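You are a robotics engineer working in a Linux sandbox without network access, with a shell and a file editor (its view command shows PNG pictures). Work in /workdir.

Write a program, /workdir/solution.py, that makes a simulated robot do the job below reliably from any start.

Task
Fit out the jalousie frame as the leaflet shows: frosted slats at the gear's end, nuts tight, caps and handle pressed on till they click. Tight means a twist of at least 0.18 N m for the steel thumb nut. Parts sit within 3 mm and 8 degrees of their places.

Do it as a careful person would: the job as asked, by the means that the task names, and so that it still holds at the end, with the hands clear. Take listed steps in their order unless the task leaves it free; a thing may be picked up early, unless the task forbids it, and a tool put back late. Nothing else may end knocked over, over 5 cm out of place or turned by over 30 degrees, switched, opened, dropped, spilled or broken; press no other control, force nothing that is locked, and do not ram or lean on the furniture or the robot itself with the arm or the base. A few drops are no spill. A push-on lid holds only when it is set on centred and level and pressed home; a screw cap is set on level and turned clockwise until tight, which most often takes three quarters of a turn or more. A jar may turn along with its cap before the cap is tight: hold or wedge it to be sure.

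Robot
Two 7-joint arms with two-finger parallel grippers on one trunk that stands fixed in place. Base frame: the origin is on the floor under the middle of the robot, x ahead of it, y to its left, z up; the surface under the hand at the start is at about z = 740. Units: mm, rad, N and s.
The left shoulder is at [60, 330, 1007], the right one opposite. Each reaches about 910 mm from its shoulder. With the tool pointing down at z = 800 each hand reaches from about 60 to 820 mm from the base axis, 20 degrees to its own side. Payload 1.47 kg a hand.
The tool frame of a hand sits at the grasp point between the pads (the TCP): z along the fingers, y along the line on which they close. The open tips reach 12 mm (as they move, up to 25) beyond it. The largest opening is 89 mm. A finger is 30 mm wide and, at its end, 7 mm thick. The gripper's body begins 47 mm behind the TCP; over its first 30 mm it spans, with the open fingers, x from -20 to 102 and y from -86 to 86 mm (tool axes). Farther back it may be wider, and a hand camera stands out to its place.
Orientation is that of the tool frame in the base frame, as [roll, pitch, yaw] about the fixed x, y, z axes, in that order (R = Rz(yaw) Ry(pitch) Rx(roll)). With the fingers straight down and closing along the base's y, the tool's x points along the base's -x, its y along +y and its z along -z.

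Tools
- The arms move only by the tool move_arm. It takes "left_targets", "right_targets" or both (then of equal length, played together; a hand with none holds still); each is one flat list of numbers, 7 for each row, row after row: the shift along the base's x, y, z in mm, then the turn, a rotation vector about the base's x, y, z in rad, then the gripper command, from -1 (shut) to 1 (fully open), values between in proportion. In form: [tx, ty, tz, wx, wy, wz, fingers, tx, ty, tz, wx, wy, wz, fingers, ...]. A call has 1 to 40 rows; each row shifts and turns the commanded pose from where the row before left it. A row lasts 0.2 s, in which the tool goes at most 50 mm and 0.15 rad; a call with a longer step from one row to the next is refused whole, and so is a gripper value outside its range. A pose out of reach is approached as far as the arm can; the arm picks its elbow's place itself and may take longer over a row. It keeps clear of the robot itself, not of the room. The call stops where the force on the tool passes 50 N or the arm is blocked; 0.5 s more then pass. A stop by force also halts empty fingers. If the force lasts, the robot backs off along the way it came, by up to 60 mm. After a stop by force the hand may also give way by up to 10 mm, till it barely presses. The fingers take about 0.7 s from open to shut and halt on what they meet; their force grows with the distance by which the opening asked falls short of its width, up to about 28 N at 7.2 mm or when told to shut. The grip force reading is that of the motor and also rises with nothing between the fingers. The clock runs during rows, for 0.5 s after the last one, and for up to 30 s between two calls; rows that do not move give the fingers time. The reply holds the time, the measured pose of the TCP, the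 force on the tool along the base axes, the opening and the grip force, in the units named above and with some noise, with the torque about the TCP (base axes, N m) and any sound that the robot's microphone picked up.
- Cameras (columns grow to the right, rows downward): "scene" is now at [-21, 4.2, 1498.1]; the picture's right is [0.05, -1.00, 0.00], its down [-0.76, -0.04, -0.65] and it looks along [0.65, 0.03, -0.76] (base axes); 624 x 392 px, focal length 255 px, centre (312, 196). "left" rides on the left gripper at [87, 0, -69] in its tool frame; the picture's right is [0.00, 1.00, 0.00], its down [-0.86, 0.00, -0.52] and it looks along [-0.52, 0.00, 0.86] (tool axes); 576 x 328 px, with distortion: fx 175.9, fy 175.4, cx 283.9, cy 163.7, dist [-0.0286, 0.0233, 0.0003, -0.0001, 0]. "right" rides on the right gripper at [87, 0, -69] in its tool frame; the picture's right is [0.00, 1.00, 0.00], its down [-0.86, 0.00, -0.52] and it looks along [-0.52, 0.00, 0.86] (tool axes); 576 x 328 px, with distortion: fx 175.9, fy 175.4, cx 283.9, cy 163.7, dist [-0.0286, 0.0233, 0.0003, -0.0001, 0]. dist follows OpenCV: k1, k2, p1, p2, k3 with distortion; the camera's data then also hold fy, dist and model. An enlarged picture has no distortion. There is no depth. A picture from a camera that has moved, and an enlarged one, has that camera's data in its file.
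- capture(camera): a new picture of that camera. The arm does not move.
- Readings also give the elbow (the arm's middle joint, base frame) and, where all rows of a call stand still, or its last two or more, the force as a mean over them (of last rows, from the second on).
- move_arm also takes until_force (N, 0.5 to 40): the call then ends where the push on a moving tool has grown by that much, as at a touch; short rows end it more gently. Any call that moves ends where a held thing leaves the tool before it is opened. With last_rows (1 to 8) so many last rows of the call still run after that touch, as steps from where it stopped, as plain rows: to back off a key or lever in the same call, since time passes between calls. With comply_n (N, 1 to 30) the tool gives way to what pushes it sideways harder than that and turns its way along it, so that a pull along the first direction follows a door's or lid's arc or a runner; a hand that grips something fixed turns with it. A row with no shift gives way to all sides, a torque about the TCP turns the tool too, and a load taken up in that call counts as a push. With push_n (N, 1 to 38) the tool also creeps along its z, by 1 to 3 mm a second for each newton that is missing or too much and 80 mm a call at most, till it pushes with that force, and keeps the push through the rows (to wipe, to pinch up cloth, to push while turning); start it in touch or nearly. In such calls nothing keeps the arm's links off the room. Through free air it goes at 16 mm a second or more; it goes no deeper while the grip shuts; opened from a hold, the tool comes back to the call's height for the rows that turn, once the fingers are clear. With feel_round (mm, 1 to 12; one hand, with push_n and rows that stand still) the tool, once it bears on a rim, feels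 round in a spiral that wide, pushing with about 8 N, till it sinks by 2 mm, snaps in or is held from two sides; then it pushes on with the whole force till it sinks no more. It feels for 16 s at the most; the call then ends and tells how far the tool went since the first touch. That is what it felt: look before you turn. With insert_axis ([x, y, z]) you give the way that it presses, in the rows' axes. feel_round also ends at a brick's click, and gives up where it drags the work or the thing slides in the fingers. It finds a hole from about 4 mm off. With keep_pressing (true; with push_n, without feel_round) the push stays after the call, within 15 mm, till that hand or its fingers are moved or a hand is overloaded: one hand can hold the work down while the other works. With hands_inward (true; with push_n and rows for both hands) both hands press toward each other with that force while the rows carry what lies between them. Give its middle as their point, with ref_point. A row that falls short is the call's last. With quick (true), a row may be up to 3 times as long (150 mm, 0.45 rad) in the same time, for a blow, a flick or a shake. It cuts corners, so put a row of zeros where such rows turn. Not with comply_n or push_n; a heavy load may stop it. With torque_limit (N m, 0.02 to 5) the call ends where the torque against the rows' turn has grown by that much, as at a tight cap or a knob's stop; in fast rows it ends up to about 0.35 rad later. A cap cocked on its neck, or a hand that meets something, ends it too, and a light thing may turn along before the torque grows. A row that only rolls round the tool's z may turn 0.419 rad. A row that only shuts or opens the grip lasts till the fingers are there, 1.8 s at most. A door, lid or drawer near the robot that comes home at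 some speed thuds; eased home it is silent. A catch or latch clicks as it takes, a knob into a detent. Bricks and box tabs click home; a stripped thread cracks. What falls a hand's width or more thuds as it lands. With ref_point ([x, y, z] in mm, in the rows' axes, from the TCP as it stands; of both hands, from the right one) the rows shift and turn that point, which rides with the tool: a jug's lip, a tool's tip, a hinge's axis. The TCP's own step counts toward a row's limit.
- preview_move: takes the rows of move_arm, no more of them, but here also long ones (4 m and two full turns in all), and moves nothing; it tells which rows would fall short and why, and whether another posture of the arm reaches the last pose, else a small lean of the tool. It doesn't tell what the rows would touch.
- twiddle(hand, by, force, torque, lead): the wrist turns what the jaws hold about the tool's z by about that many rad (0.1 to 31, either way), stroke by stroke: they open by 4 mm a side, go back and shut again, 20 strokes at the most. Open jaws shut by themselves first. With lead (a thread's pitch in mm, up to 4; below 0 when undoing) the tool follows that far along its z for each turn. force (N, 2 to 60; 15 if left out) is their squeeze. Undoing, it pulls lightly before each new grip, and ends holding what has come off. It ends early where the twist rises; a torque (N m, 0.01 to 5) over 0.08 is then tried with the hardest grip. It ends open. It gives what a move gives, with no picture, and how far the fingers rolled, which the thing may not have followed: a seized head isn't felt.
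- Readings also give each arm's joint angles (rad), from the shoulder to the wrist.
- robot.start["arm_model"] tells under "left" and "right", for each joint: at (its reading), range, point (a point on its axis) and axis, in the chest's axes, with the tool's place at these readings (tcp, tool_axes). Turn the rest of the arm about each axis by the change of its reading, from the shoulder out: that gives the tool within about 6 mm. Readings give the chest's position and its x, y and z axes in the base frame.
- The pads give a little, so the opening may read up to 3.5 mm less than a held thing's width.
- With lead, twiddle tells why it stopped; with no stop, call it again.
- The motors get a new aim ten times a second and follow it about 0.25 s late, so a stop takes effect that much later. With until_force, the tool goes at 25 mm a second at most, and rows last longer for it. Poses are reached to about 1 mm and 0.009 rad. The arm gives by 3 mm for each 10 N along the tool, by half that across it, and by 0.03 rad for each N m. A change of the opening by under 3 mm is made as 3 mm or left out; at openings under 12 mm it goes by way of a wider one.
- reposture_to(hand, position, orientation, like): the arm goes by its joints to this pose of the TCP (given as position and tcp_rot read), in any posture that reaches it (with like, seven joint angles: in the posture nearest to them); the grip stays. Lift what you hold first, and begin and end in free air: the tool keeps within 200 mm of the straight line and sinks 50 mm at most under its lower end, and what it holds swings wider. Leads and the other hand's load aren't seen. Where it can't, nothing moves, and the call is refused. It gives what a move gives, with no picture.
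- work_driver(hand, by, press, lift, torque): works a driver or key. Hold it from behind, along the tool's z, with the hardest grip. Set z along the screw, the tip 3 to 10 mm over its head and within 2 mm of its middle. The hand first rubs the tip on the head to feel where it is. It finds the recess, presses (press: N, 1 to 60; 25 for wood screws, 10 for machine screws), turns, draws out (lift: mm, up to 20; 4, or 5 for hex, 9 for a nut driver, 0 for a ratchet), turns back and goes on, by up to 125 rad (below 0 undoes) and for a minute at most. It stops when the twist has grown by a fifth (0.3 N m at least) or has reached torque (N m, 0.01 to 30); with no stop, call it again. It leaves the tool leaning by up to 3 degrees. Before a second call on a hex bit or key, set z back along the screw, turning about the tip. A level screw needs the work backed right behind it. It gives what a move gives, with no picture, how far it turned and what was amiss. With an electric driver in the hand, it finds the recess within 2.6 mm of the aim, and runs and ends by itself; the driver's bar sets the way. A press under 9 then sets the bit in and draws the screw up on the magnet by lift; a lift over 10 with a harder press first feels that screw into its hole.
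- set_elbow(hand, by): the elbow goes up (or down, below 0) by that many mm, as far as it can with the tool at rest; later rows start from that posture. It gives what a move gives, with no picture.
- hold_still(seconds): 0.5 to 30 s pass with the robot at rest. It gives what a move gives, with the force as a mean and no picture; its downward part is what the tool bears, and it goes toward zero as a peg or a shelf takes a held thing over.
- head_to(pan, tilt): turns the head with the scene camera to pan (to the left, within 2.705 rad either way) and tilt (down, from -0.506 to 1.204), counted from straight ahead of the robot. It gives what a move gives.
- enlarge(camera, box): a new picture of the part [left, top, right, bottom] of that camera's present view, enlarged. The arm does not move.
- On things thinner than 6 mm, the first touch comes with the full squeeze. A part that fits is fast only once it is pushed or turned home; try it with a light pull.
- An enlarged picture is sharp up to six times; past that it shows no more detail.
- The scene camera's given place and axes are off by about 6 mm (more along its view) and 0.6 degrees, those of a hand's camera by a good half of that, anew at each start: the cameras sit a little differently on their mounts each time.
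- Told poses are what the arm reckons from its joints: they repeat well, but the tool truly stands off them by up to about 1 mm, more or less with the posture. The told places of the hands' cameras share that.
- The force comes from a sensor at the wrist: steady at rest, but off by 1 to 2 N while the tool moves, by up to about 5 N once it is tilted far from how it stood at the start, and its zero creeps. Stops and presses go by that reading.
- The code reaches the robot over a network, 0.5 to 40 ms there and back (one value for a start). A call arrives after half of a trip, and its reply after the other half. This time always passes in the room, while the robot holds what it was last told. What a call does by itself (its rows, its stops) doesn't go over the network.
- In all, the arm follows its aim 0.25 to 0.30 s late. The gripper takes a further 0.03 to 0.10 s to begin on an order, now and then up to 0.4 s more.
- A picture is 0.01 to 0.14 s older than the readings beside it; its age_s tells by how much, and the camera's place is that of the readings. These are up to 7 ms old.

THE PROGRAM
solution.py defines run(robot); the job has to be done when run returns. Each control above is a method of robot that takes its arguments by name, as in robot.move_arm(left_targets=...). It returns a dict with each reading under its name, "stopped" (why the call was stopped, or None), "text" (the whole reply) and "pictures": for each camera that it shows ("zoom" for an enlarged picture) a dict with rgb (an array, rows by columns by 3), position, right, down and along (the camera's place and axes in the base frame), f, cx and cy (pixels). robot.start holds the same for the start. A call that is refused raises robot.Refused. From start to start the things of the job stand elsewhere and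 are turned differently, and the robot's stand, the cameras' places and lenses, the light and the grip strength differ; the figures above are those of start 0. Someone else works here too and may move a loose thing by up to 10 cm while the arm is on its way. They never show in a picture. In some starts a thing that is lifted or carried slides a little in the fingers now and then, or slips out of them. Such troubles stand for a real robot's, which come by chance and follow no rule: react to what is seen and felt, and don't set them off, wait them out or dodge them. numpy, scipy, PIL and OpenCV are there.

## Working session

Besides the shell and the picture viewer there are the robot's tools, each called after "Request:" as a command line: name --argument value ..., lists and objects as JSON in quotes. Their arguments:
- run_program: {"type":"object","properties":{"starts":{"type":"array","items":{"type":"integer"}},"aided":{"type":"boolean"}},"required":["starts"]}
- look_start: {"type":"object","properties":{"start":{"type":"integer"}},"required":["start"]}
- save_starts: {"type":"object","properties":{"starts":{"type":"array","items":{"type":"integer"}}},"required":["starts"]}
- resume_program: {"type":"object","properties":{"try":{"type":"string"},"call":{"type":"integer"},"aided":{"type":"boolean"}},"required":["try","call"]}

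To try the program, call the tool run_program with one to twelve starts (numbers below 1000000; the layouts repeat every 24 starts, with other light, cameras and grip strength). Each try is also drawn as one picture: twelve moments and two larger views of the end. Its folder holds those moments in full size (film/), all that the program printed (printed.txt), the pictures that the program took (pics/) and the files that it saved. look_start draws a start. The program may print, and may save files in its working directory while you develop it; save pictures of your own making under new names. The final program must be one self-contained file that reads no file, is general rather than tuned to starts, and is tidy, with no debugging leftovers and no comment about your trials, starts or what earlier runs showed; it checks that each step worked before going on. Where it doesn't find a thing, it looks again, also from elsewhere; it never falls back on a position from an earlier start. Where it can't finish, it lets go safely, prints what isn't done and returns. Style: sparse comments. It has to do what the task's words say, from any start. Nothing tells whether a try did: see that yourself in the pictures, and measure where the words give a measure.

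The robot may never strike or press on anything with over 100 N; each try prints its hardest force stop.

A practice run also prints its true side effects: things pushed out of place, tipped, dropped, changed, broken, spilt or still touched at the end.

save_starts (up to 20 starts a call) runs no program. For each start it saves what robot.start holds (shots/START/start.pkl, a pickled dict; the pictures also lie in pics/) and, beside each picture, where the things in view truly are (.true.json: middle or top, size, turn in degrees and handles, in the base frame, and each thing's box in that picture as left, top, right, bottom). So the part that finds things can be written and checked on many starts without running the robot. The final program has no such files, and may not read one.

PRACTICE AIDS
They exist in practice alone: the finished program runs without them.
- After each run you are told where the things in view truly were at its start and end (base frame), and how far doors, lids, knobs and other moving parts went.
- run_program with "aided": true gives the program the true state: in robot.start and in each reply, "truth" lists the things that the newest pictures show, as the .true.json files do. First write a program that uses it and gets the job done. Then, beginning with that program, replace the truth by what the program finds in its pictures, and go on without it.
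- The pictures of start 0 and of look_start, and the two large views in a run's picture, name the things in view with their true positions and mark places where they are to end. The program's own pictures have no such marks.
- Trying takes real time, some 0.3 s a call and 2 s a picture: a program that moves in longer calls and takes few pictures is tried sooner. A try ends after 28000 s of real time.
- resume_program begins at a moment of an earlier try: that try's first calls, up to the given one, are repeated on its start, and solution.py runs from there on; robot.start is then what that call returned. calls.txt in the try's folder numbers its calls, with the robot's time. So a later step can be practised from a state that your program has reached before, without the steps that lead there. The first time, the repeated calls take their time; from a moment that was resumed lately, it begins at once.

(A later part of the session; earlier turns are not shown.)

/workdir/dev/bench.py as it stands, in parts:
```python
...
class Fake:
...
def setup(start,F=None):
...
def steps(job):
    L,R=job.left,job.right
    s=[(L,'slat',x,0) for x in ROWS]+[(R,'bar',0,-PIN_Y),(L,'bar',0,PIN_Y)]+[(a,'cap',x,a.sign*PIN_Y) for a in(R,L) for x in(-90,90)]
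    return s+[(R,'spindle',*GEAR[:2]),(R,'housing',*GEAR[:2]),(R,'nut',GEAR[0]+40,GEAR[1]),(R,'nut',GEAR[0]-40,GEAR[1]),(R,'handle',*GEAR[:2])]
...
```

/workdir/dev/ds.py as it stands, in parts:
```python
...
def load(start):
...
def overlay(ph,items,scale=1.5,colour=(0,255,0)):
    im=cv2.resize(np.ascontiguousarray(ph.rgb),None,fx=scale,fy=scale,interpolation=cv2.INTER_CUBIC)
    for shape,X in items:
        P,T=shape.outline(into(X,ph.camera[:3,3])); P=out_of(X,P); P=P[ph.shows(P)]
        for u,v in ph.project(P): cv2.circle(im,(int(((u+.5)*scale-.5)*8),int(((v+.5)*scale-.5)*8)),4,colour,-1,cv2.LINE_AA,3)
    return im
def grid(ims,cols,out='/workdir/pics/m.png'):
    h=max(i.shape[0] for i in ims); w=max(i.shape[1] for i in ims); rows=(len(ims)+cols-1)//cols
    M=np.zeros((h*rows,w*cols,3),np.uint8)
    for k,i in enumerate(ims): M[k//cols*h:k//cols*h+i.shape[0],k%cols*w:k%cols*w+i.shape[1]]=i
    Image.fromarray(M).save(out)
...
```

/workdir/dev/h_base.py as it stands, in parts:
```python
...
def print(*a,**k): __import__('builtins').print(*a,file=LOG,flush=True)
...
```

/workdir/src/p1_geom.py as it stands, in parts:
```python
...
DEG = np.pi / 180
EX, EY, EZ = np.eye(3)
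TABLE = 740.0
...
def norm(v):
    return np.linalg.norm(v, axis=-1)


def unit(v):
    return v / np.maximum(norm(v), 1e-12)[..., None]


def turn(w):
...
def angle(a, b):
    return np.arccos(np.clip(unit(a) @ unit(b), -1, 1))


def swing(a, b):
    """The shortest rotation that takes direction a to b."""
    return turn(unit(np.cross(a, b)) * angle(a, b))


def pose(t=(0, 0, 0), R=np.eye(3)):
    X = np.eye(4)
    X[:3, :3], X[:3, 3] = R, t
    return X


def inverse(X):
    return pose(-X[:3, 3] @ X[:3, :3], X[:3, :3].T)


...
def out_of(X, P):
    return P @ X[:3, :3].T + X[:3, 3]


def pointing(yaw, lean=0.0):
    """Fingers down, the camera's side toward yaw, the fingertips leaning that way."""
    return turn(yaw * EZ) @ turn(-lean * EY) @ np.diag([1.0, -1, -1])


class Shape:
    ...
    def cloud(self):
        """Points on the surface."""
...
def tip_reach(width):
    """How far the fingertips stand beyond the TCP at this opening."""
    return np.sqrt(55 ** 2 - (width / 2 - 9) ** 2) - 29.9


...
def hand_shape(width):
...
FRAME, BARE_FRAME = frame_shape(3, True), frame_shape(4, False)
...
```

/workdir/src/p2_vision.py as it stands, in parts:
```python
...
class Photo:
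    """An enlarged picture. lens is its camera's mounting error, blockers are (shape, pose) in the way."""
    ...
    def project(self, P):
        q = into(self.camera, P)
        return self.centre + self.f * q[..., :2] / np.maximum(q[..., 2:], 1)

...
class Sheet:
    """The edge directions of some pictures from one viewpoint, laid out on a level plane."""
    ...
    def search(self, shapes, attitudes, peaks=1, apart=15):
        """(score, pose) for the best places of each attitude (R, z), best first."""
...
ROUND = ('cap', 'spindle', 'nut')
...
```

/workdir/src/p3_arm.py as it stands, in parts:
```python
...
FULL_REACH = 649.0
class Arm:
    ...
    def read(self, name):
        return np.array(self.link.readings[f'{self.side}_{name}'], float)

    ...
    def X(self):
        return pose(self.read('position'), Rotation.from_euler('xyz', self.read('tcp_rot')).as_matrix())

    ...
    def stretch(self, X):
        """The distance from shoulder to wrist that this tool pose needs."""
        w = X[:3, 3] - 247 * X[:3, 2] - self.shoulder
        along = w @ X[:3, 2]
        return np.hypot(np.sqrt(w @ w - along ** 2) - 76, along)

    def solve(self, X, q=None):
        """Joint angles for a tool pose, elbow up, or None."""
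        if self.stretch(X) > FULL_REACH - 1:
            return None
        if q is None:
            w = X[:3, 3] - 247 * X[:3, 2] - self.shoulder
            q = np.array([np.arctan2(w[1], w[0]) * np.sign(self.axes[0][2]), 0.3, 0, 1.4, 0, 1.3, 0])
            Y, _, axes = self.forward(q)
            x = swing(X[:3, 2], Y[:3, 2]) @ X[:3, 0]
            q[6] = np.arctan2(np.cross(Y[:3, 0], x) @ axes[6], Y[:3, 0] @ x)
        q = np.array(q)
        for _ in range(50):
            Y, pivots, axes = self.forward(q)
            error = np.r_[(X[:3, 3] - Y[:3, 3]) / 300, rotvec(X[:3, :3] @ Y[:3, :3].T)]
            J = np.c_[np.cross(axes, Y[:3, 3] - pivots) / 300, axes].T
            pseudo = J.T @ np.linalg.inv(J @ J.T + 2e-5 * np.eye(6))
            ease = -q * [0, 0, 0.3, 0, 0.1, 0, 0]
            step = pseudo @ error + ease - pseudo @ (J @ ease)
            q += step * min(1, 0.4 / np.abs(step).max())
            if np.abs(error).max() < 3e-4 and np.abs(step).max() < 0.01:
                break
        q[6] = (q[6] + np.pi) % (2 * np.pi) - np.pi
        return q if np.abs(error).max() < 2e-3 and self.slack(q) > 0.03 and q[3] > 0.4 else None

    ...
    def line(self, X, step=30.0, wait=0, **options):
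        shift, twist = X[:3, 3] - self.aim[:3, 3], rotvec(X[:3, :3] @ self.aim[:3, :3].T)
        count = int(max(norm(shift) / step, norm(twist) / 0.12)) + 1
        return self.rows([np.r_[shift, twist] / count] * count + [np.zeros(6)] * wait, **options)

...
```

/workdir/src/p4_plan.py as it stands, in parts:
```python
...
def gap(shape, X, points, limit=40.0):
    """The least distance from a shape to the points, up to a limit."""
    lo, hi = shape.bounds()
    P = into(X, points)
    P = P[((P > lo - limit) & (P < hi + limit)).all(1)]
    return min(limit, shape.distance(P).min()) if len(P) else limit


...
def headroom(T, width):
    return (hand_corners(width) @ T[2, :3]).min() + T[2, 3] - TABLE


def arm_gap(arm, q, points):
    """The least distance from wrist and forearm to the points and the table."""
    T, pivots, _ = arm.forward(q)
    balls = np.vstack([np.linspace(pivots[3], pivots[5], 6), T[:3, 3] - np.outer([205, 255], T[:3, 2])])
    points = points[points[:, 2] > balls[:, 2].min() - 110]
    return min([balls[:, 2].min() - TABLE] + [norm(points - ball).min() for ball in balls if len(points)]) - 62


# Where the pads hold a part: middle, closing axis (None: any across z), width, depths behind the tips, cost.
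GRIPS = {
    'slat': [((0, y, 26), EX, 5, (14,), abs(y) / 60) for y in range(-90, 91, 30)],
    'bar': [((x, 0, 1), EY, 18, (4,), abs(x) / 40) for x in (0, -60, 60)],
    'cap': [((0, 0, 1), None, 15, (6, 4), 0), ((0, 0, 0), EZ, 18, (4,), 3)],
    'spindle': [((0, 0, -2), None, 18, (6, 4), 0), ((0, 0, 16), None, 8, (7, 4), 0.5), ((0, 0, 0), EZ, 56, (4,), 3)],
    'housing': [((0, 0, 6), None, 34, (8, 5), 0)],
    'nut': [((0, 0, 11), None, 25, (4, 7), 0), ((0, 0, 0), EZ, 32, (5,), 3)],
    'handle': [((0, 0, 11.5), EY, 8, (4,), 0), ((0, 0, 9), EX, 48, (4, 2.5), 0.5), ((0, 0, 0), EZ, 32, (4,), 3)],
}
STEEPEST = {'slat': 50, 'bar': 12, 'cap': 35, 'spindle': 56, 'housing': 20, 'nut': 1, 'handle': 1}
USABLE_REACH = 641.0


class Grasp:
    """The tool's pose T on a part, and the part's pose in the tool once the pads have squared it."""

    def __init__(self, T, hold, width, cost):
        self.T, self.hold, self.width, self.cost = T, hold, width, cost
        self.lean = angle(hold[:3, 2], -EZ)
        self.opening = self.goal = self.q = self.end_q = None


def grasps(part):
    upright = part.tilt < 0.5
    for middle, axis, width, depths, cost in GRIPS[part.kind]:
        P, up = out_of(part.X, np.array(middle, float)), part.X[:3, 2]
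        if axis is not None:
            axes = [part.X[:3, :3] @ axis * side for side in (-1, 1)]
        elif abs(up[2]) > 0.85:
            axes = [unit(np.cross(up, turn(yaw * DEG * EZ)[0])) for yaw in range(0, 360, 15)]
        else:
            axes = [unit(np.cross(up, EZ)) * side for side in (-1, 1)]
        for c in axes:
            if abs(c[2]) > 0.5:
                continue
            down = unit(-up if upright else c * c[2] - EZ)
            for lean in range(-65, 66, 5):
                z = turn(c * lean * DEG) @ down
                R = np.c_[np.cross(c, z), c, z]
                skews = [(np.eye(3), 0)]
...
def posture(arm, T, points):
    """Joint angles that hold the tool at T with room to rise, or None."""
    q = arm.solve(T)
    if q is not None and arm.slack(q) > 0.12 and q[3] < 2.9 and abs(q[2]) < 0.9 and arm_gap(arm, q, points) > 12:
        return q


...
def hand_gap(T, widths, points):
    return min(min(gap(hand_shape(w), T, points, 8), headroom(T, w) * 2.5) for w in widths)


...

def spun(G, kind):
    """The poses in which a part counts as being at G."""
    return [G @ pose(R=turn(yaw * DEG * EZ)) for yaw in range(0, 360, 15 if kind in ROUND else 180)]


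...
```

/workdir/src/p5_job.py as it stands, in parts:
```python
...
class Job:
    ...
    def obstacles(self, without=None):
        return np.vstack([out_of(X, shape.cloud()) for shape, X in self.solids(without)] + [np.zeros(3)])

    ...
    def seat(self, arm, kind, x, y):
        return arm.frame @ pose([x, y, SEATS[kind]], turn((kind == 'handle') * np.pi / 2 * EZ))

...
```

View /workdir/runs/016_start1/film.png

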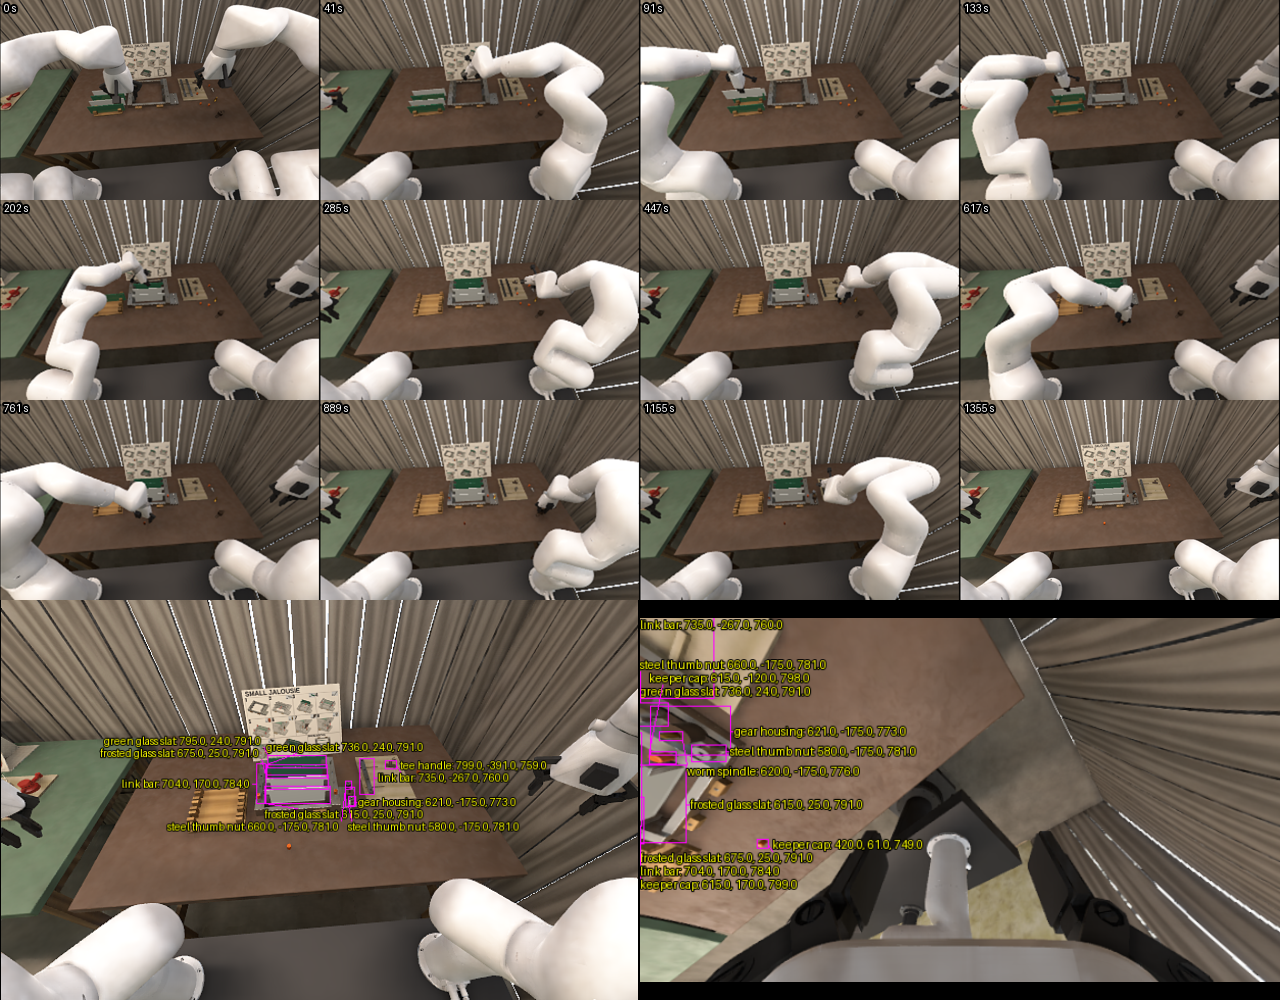

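```bash
cd /workdir/dev && cat > t_far.py <<'E'
from bench import *
job=setup(1); L,R=job.left,job.right
for p,(a,k,x,y) in zip([p for p in job.parts if p.kind=='slat']+[p for p in job.parts if p.kind=='bar'],steps(job)): p.X=job.seat(a,k,x,y)
cap=[p for p in job.parts if p.kind=='cap'][0]; pts=job.obstacles(cap)
for arm,k,x,y in((R,'cap',90,-145),(L,'cap',90,145)):
    G=job.seat(arm,k,x,y); print(G[:3,3], norm((G[:3,3]-arm.shoulder)[:2]))
    out=unit((G[:3,3]-arm.shoulder)*[1,1,0]); y0=np.arctan2(out[1],out[0])
    for lean in(0,10,20,30,40,50,60):
        row=[]
        for yaw in(-30,-15,0,15,30):
            Rr=pointing(y0+yaw*DEG,lean*DEG); T=pose(G[:3,3]+EZ-Rr@[0,0,20],Rr)
            row.append('%.0f/%.1f/%s'%(arm.stretch(T),hand_gap(T,(15,24),pts),'ok' if posture(arm,T,pts) is not None else '--'))
        print(lean,row)
E
python3 t_far.py
```

```text
[ 795. -120.  798.] 764.4782956369658
0 ['691/-5.2/--', '691/-5.5/--', '691/-5.3/--', '691/-4.2/--', '691/-2.6/--']
10 ['651/-6.0/--', '646/-5.5/ok', '645/-4.7/ok', '646/-2.7/ok', '651/-2.6/--']
20 ['614/-6.1/ok', '605/-5.4/ok', '602/-4.3/ok', '605/-2.0/ok', '614/-2.5/ok']
30 ['583/-6.6/ok', '570/-5.4/ok', '565/-4.3/ok', '570/-1.8/ok', '583/-2.4/ok']
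40 ['558/-6.6/ok', '542/-5.4/ok', '537/-3.5/ok', '542/-2.0/ok', '558/-2.1/ok']
50 ['540/-6.6/ok', '524/-5.4/ok', '520/-6.0/ok', '524/-2.1/ok', '540/-3.1/ok']
60 ['530/-12.6/--', '516/-11.4/ok', '515/-12.0/ok', '516/-2.2/ok', '530/-3.2/--']
[795. 170. 798.] 752.1463584303257
0 ['679/-2.0/--', '679/-4.5/--', '679/-5.2/--', '679/-5.5/--', '679/-5.4/--']
10 ['639/-2.0/ok', '634/-4.0/ok', '632/-5.2/ok', '634/-5.7/ok', '639/-5.4/ok']
20 ['602/-1.9/ok', '593/-2.6/ok', '590/-4.5/ok', '593/-5.7/ok', '602/-6.4/ok']
30 ['571/-1.8/ok', '557/-2.2/ok', '553/-4.5/ok', '557/-5.9/ok', '571/-6.4/ok']
40 ['546/-2.7/ok', '530/-1.4/ok', '525/-4.5/ok', '530/-5.9/ok', '546/-6.4/ok']
50 ['528/-2.5/ok', '512/-3.9/ok', '508/-6.1/ok', '512/-5.9/ok', '528/-6.0/ok']
60 ['518/-3.0/--', '504/-4.1/ok', '503/-12.7/ok', '504/-10.5/ok', '518/-13.8/--']
```

```bash
cd /workdir/dev && python3 - <<'E'
import json,glob
for s in range(12,20):
    T={}
    for f in glob.glob(f'/workdir/shots/{s}/pics/*.true.json'):
        j=json.load(open(f)); j=j if isinstance(j,list) else j.get('things',j)
        for t in j: T[(t['name'],tuple(t['centre']))]=t
    print(s,[(t['name'][:12],[int(v) for v in t['centre']],t['tilt']) for t in T.values() if 'glass' not in t['name']])
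E
cat > t_far.py <<'E'
from bench import *
for F in([705,25],[705,75],[655,75]):
  job=setup(1,F); L,R=job.left,job.right
  for p,(a,k,x,y) in zip([p for p in job.parts if p.kind=='slat']+[p for p in job.parts if p.kind=='bar'],steps(job)): p.X=job.seat(a,k,x,y)
  cap=[p for p in job.parts if p.kind=='cap'][0]; pts=job.obstacles(cap)
  for arm,k,x,y in((R,'cap',90,-145),):
    G=job.seat(arm,k,x,y); print(G[:3,3], norm((G[:3,3]-arm.shoulder)[:2])); near=pts[norm(pts-G[:3,3])<200]
    out=[]
    for lean,yaw,side,h in itertools.product(range(0,61,5),range(-30,100,10),(0,-5,-8,-10,5,8),(1,3,4.5)):
        Rr=pointing(yaw*DEG,lean*DEG); T=pose(G[:3,3]+h*EZ-Rr@[side,0,25-4],Rr)
        if arm.stretch(T)<641: out.append((round(hand_gap(T,(15,21),near),1),round(arm.stretch(T)),lean,yaw,side,h))
    out.sort(reverse=True)
    for s in(0,5,8,10): print([o for o in out if abs(o[4])==s][:4])
E
python3 t_far.py
```

```text
12 [('link bar', [692, -196, 760], 0), ('link bar', [690, -247, 760], 0), ('worm spindle', [505, -205, 768], 0), ('gear housing', [849, -360, 759], 7), ('keeper cap', [418, -183, 749], 0), ('keeper cap', [420, -231, 749], 0), ('keeper cap', [603, -381, 747], 89), ('keeper cap', [501, -283, 749], 0), ('steel thumb ', [654, -297, 765], 0), ('steel thumb ', [693, -452, 751], 76), ('tee handle', [744, -360, 757], 92)]
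13 [('link bar', [735, -167, 760], 0), ('link bar', [735, -219, 760], 0), ('worm spindle', [762, -413, 768], 0), ('gear housing', [810, -100, 753], 0), ('keeper cap', [654, -285, 758], 0), ('keeper cap', [577, -225, 749], 0), ('keeper cap', [635, -433, 749], 0), ('keeper cap', [543, -368, 749], 0), ('steel thumb ', [700, -270, 765], 0), ('steel thumb ', [685, -419, 751], 76), ('tee handle', [741, -331, 757], 92)]
14 [('link bar', [685, -217, 760], 0), ('link bar', [685, -269, 760], 0), ('worm spindle', [493, -192, 768], 0), ('gear housing', [849, -266, 753], 0), ('keeper cap', [607, -320, 758], 0), ('keeper cap', [421, -313, 749], 0), ('keeper cap', [594, -479, 749], 0), ('keeper cap', [505, -353, 749], 0), ('steel thumb ', [650, -320, 765], 0), ('steel thumb ', [667, -502, 751], 76), ('tee handle', [725, -406, 752], 104), ('fittings boa', [685, -295, 751], 0)]
15 [('link bar', [685, -167, 760], 0), ('link bar', [685, -219, 760], 0), ('worm spindle', [680, -74, 768], 0), ('gear housing', [909, -195, 753], 0), ('keeper cap', [607, -270, 758], 0), ('keeper cap', [480, -233, 749], 0), ('keeper cap', [566, -331, 758], 0), ('keeper cap', [476, -287, 749], 0), ('steel thumb ', [650, -270, 765], 0), ('steel thumb ', [708, -345, 758], 61), ('tee handle', [875, -333, 750], 112)]
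16 [('link bar', [685, -217, 760], 0), ('link bar', [685, -269, 760], 0), ('worm spindle', [698, 20, 768], 0), ('gear housing', [730, -141, 753], 0), ('keeper cap', [602, -335, 758], 0), ('keeper cap', [448, -269, 749], 0), ('keeper cap', [608, -394, 758], 0), ('keeper cap', [518, -380, 749], 0), ('steel thumb ', [650, -320, 765], 0), ('steel thumb ', [587, -441, 751], 76), ('tee handle', [649, -496, 750], 112), ('fittings boa', [685, -295, 751], 0)]
17 [('link bar', [702, -105, 760], 0), ('link bar', [702, -157, 760], 0), ('worm spindle', [435, -237, 768], 0), ('gear housing', [882, -361, 753], 0), ('keeper cap', [623, -208, 758], 0), ('keeper cap', [556, -181, 747], 89), ('keeper cap', [504, -225, 749], 0), ('keeper cap', [487, -359, 749], 0), ('steel thumb ', [666, -208, 765], 0), ('steel thumb ', [649, -335, 751], 76), ('tee handle', [774, -223, 759], 112), ('slat holder', [625, 497, 761], 0)]
18 [('link bar', [685, -217, 760], 0), ('link bar', [685, -269, 760], 0), ('worm spindle', [860, -451, 768], 0), ('gear housing', [745, -139, 753], 0), ('keeper cap', [607, -320, 758], 0), ('keeper cap', [556, -238, 758], 0), ('keeper cap', [607, -370, 758], 0), ('keeper cap', [471, -382, 749], 0), ('steel thumb ', [703, -338, 760], 76), ('steel thumb ', [650, -370, 765], 0), ('tee handle', [703, -469, 750], 112)]
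19 [('link bar', [730, -201, 760], 0), ('link bar', [732, -253, 760], 0), ('worm spindle', [647, -426, 768], 0), ('gear housing', [434, -60, 753], 0), ('keeper cap', [656, -307, 758], 0), ('keeper cap', [565, -280, 749], 0), ('keeper cap', [602, -334, 758], 0), ('keeper cap', [474, -241, 749], 0), ('steel thumb ', [699, -306, 765], 0), ('steel thumb ', [701, -355, 765], 0), ('tee handle', [757, -439, 750], 112), ('slat holder', [622, 425, 761], 0)]
[ 795. -120.  798.] 764.4782956369658
[(np.float64(1.6), 620, 30, 70, 0, 4.5), (np.float64(1.3), 636, 35, 80, 0, 4.5), (np.float64(1.3), 612, 35, 70, 0, 4.5), (np.float64(1.1), 641, 20, 70, 0, 3)]
[(np.float64(3.1), 638, 20, 70, 5, 4.5), (np.float64(2.9), 625, 20, 60, 5, 4.5), (np.float64(2.8), 639, 15, 60, 5, 3), (np.float64(2.8), 626, 50, 80, -5, 4.5)]
[(np.float64(4.9), 589, 60, 70, -8, 4.5), (np.float64(4.7), 624, 60, 80, -8, 4.5), (np.float64(4.7), 624, 55, 80, -8, 4.5), (np.float64(4.0), 637, 15, 60, 8, 4.5)]
[(np.float64(4.9), 589, 60, 70, -10, 4.5), (np.float64(4.7), 625, 55, 80, -10, 4.5), (np.float64(4.7), 625, 55, 80, -10, 3), (np.float64(4.7), 624, 60, 80, -10, 4.5)]
[795. -70. 798.] 779.6975468090175
[(np.float64(1.6), 629, 30, 70, 0, 4.5), (np.float64(1.3), 619, 35, 70, 0, 4.5), (np.float64(1.1), 639, 25, 70, 0, 4.5), (np.float64(1.0), 636, 40, 80, 0, 4.5)]
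[(np.float64(2.9), 636, 20, 60, 5, 4.5), (np.float64(2.8), 629, 50, 80, -5, 4.5), (np.float64(2.7), 565, 60, 60, -5, 4.5), (np.float64(2.6), 627, 55, 80, -5, 4.5)]
[(np.float64(4.9), 593, 60, 70, -8, 4.5), (np.float64(4.7), 627, 55, 80, -8, 4.5), (np.float64(4.7), 626, 60, 80, -8, 4.5), (np.float64(4.0), 630, 50, 80, -8, 4.5)]
[(np.float64(4.9), 593, 60, 70, -10, 4.5), (np.float64(4.7), 627, 55, 80, -10, 4.5), (np.float64(4.7), 627, 55, 80, -10, 3), (np.float64(4.7), 626, 60, 80, -10, 4.5)]
[745. -70. 798.] 732.7493872395937
[(np.float64(4.4), 626, 25, 90, 0, 4.5), (np.float64(4.3), 637, 15, 90, 0, 4.5), (np.float64(4.1), 631, 20, 90, 0, 4.5), (np.float64(4.1), 631, 20, 90, 0, 3)]
[(np.float64(4.9), 627, 10, 70, 5, 4.5), (np.float64(4.9), 627, 10, 70, 5, 3), (np.float64(4.8), 613, 15, 70, 5, 4.5), (np.float64(4.7), 636, 15, 90, 5, 4.5)]
[(np.float64(4.9), 639, 5, 70, 8, 4.5), (np.float64(4.9), 639, 5, 70, 8, 3), (np.float64(4.9), 625, 10, 70, 8, 4.5), (np.float64(4.9), 625, 10, 70, 8, 3)]
[(np.float64(4.9), 544, 60, 70, -10, 4.5), (np.float64(4.7), 613, 60, 90, -10, 4.5), (np.float64(4.7), 613, 60, 90, -10, 3), (np.float64(4.7), 613, 50, 90, -10, 4.5)]
```

```bash
cd /workdir/dev && cat > t_fr.py <<'E'
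from bench import *
ims=[]
for s in range(12,20):
    st=Fake(s).start; ph=Photo(st['pictures']['scene'],np.zeros(6))
    turns=[(np.eye(3),TABLE)]
    sc,F=Sheet([ph],[670,60,775],220,4,300).search([(BARE_FRAME,np.eye(4))],turns)[0]
    print(s,round(sc,2),F[:3,3]); im=overlay(ph,[(BARE_FRAME,F)],2.0); u,v=(2*ph.project(np.array([680,-50,760.]))).astype(int); ims.append(im[max(v-130,0):v+130,u-300:u+300])
grid(ims,2)
E
python3 t_fr.py
```

```text
12 0.44 [650.  80. 740.]
13 0.53 [694. 140. 740.]
14 0.35 [666.  80. 740.]
15 0.47 [666. 128. 740.]
16 0.47 [642.  80. 740.]
17 0.5 [658. 172. 740.]
18 0.38 [654.  76. 740.]
19 0.43 [694.  76. 740.]
```

View /workdir/pics/m.png

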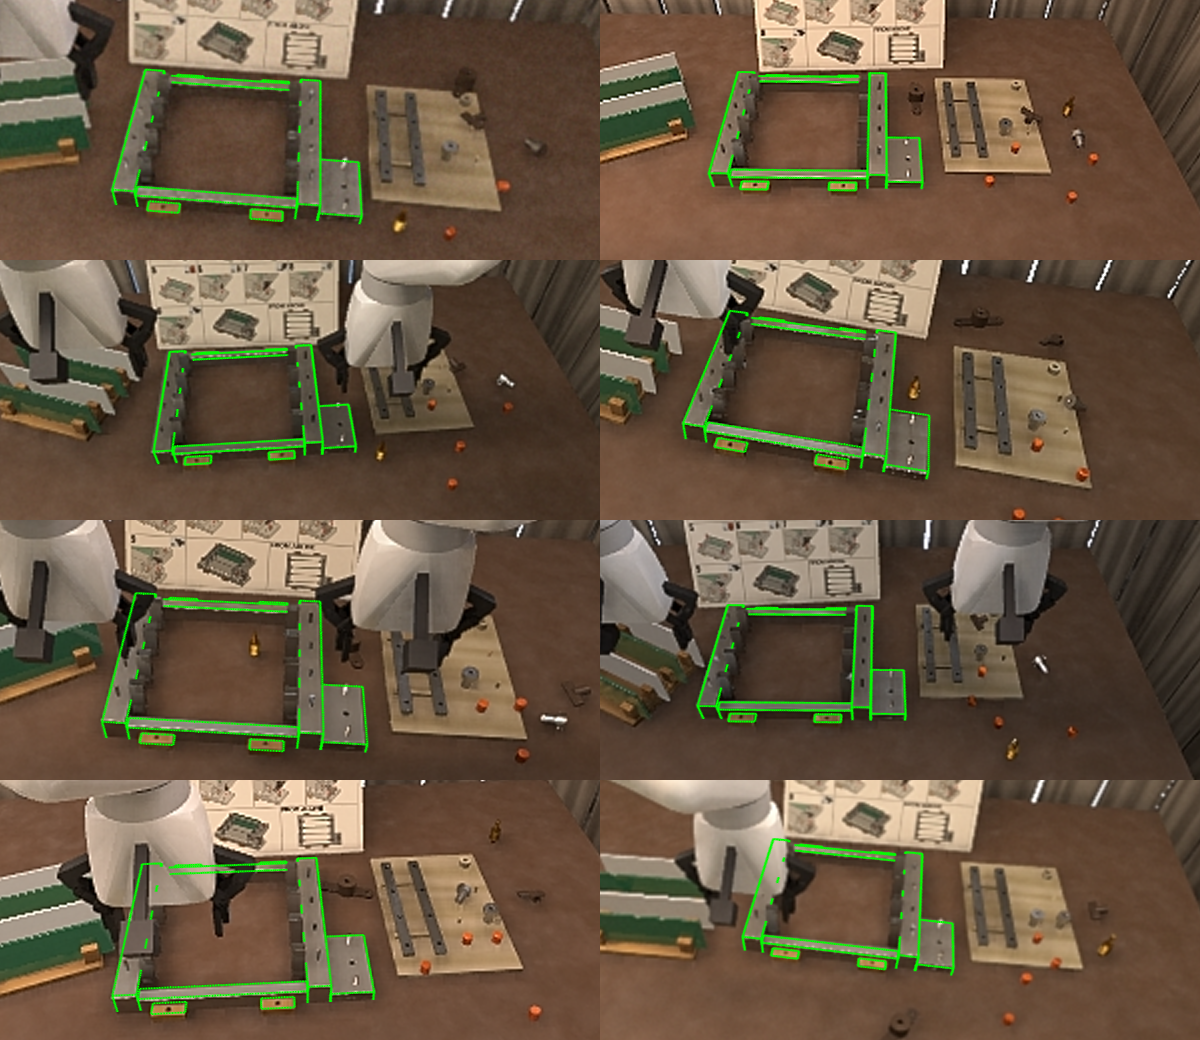

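```bash
cd /workdir && python3 - <<'E'
import re
s=open('src/p4_plan.py').read()
a=s.index("# Where the pads hold a part"); b=s.index("def spun(")
new='''# Where the pads hold a part: middle, closing axis (None: any across z), width, depths behind the tips, cost.
GRIPS = {
    'slat': [((0, y, 26), EX, 5, (14,), abs(y) / 60) for y in range(-90, 91, 30)],
    'bar': [((x, 0, 1), EY, 18, (4,), abs(x) / 40) for x in (0, -60, 60)],
    'cap': [((0, 0, 1), None, 15, (6, 4), 0), ((0, 0, 4), None, 15, (4,), 0.8), ((0, 0, 0), EZ, 18, (4,), 3)],
    'spindle': [((0, 0, -2), None, 18, (6, 4), 0), ((0, 0, 16), None, 8, (7, 4), 0.5), ((0, 0, 0), EZ, 56, (3,), 3)],
    'housing': [((0, 0, 6), None, 34, (8, 5), 0)],
    'nut': [((0, 0, 11), None, 25, (4, 7), 0), ((0, 0, -6), None, 15, (5,), 2), ((0, 0, 0), EZ, 32, (5,), 3)],
    'handle': [((0, 0, -2), EY, 16, (5,), 0), ((0, 0, 9), EX, 48, (4, 2.5), 0.3), ((0, 0, -9), EX, 16, (4,), 2),
               ((0, 0, 0), EZ, 32, (4,), 3)],
}
STEEPEST = {'slat': 50, 'bar': 30, 'cap': 60, 'spindle': 80, 'housing': 35, 'nut': 1, 'handle': 90}
USABLE_REACH = 641.0


class Grasp:
    """The tool's pose T on a part, and the part's pose in the tool once the pads have squared it."""

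    def __init__(self, T, hold, width, cost):
        self.T, self.hold, self.width, self.cost = T, hold, width, cost
        self.lean = angle(hold[:3, 2], -EZ)
        self.opening = self.q = self.goal = self.end_q = self.slack = None


def grasps(part, rough):
    """All grasps. Rough ones count on the pads turning the part into line."""
    upright = part.tilt < 0.5
    for middle, axis, width, depths, cost in GRIPS[part.kind]:
        P, up = out_of(part.X, np.array(middle, float)), part.X[:3, 2]
        if axis is not None:
            axes = [part.X[:3, :3] @ axis * side for side in (-1, 1)]
        elif abs(up[2]) > 0.85:
            axes = [unit(np.cross(up, turn(yaw * DEG * EZ)[0])) for yaw in range(0, 360, 15)]
        else:
            axes = [unit(np.cross(up, EZ)) * side for side in (-1, 1)]
        spots = [(side, depth, 0.3 * rank + (side / 10) ** 2) for rank, depth in enumerate(depths)
                 for side in (0, -7, 7)] + [(side, 4, 2.5) for side in (-11, 11)]
        for c in (c for c in axes if abs(c[2]) < 0.5):
            skews = [(np.eye(3), 0)]
            if part.kind == 'slat':
                skews += [(turn(part.X[:3, 1] * a * DEG), abs(a) / 2) for a in (-6, -3, 3, 6)]
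            elif abs(c[2]) > 0.1:
                skews += [(swing(c, c * [1, 1, 0]), 0.5)]
            if rough and len(axes) == 2:
                skews += [(turn(a * DEG * EZ) @ skews[-1][0], abs(a) / 4) for a in (-24, -12, 12, 24)]
            down = unit(-up if upright else c * c[2] - EZ)
            for lean in range(-65, 66, 5):
                z = turn(c * lean * DEG) @ down
                R = np.c_[np.cross(c, z), c, z]
                for side, depth, price in spots:
                    t = np.array([side, 0, tip_reach(width) - depth])
                    hold = inverse(pose(P - R @ t, R)) @ part.X
                    for Q, extra in skews:
                        yield Grasp(pose(P - Q @ R @ t, Q @ R), hold, width, cost + price + extra + (lean / 40) ** 2)


def strain(arm, T, width):
    """What it costs to reach T."""
    stretch = arm.stretch(T)
    return (max(stretch - 610, 0) / 25) ** 2 if stretch < USABLE_REACH and headroom(T, width) > 1 else np.inf


def posture(arm, T, points):
    """Joint angles that hold the tool at T clear of everything, or None."""
    q = arm.solve(T)
    if q is not None and arm.slack(q) > 0.12 and q[3] < 2.9 and abs(q[2]) < 0.9 and arm_gap(arm, q, points) > 8:
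        return q


def hand_gap(T, width, points):
    return min(gap(hand_shape(width), T, points, 8), headroom(T, width) * 2.5)


def rate(arm, T, width, slacks, points, budget):
    """(cost, joint angles, further opening) of fingers at T that are to open or shut there."""
    cramped = lambda room: np.inf if room < 1 else (8 - room) ** 2 / 20
    near = points[norm(points - T[:3, 3]) < 230]
    room = hand_gap(T, width, near)
    if cramped(room) < budget:
        cost, slack = min((cramped(min(room, hand_gap(T, width + s, near))) + 6 / s, s) for s in slacks)
        q = posture(arm, T, points) if cost < budget else None
        if q is not None:
            return cost + (q[6] / 3) ** 2 + (max(q[3] - 2.6, 0) / 0.3) ** 2 + q[2] ** 2, q, slack
    return np.inf, None, None


def cheapest(arm, options, width, slacks, points, budget):
    """Of options (cost, T, tag), the best within the budget as (cost, T, tag, joint angles, further opening)."""
    best = None
    for cost, T, tag in sorted(options, key=lambda o: o[0]):
        if cost + 6 / max(slacks) + 0.1 >= budget:
            break
        more, q, slack = rate(arm, T, width, slacks, points, budget - cost)
        if cost + more < budget:
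            budget = cost + more
            best = budget, T, tag, q, slack
    return best


def plan(arm, part, goals, points, steepest=180, rough=False):
    """The best grasp that takes the part to one of the goals (cost, pose), or None."""
    own, alike = out_of(part.X, part.shape.cloud()), {}
    for g in grasps(part, rough):
        if g.lean < steepest * DEG + 1e-3:
            g.cost += strain(arm, g.T, g.width) + (g.lean / 0.9) ** 2
            if g.cost < np.inf:
                across = [] if part.kind in ROUND else 30 * g.hold[:3, 0] * np.sign(g.hold[:3, 0] @ [1, 2.1, 4.3])
                alike.setdefault(tuple(np.round(np.r_[g.width, g.hold[:3, 3], 30 * g.hold[:3, 2], across])), []).append(g)
    best, bound = None, 60.0
    for floor, group in sorted(((min(g.cost for g in group), group) for group in alike.values()), key=lambda f: f[0]):
        width, release = group[0].width, inverse(group[0].hold)
        if floor + 1 > bound:
            break
        if gap(hand_shape(width + 6), part.X @ release, own) < 1.5:
            continue
        ends = [(cost + strain(arm, G @ release, width), G @ release, None) for cost, G in goals]
        end = cheapest(arm, ends, width, (11, 6), points, bound - floor - 0.3)
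        pick = end and cheapest(arm, [(g.cost, g.T, g) for g in group], width, (18, 12, 7), points, bound - end[0])
        if pick:
            bound, best = pick[0] + end[0], pick[2]
            best.cost, best.q, best.opening = bound, pick[3], width + pick[4]
            best.goal, best.end_q, best.slack = end[1] @ best.hold, end[3], end[4]
    return best


'''
open('src/p4_plan.py','w').write(s[:a]+new+s[b:])
s=open('src/p3_arm.py').read()
s=s.replace("""            q = np.array([np.arctan2(w[1], w[0]) * np.sign(self.axes[0][2]), 0.3, 0, 1.4, 0, 1.3, 0])
""","""            bend = 2 * np.arccos(max(self.stretch(X), 200) / (FULL_REACH + 10))
            lift = np.arctan2(norm(w[:2]), w[2]) - bend / 2
            lean = np.arctan2(X[:2, 2] @ unit(w[:2]), -X[2, 2])
            q = np.array([np.arctan2(w[1], w[0]) * np.sign(self.axes[0][2]), lift, 0, bend, 0,
                          np.pi - lift - bend - lean, 0])
""")
open('src/p3_arm.py','w').write(s)
E
cd dev; cat > t_ik.py <<'E'
from bench import *
job=setup(0); R=job.right; rng=np.random.default_rng(0); ok=0; n=0; t=time.time(); miss=[]
for i in range(600):
    T=pose([rng.uniform(380,900),rng.uniform(-550,100),rng.uniform(760,900)],pointing(rng.uniform(-3.14,3.14),rng.uniform(-.7,1.5)))
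    if R.stretch(T)>641: continue
    n+=1; q=R.solve(T); ok+=q is not None
    if q is None:
        out=unit((T[:3,3]-R.shoulder)*[1,1,0]); miss.append((round(R.stretch(T)),np.round([T[:3,2]@out,T[:3,2]@np.cross(EZ,out),T[2,2]],1),np.round(T[:3,0]@out,1)))
print(n,ok,(time.time()-t)/n); 
for m in miss[:40]: print(m)
E
python3 t_ik.py
```

```text
395 376 0.002304939680461642
(480, array([ 0.1,  0. , -1. ]), np.float64(-1.0))
(169, array([ 0.9, -0.5, -0.1]), np.float64(0.1))
(296, array([ 1. , -0.2, -0.1]), np.float64(0.1))
(404, array([-0.1,  0. , -1. ]), np.float64(-1.0))
(265, array([ 1. , -0.1, -0.2]), np.float64(0.2))
(602, array([ 0.2, -0. , -1. ]), np.float64(-1.0))
(408, array([-0.4,  0.1, -0.9]), np.float64(-0.9))
(265, array([ 0.3, -0. , -0.9]), np.float64(-0.9))
(511, array([-0., -0., -1.]), np.float64(-1.0))
(216, array([ 0.6, -0.1, -0.8]), np.float64(-0.8))
(635, array([-0.7, -0.6, -0.5]), np.float64(-0.3))
(633, array([-0.5, -0.6, -0.6]), np.float64(-0.4))
(469, array([-0.4,  0. , -0.9]), np.float64(-0.9))
(636, array([-0.3,  0.7, -0.7]), np.float64(-0.3))
(625, array([-0.3,  0. , -1. ]), np.float64(-1.0))
(573, array([ 0.5, -0. , -0.9]), np.float64(-0.9))
(467, array([-0.5, -0.1, -0.9]), np.float64(-0.9))
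(249, array([ 0.9,  0.4, -0.1]), np.float64(0.1))
(543, array([-0.5,  0.1, -0.9]), np.float64(-0.8))
```

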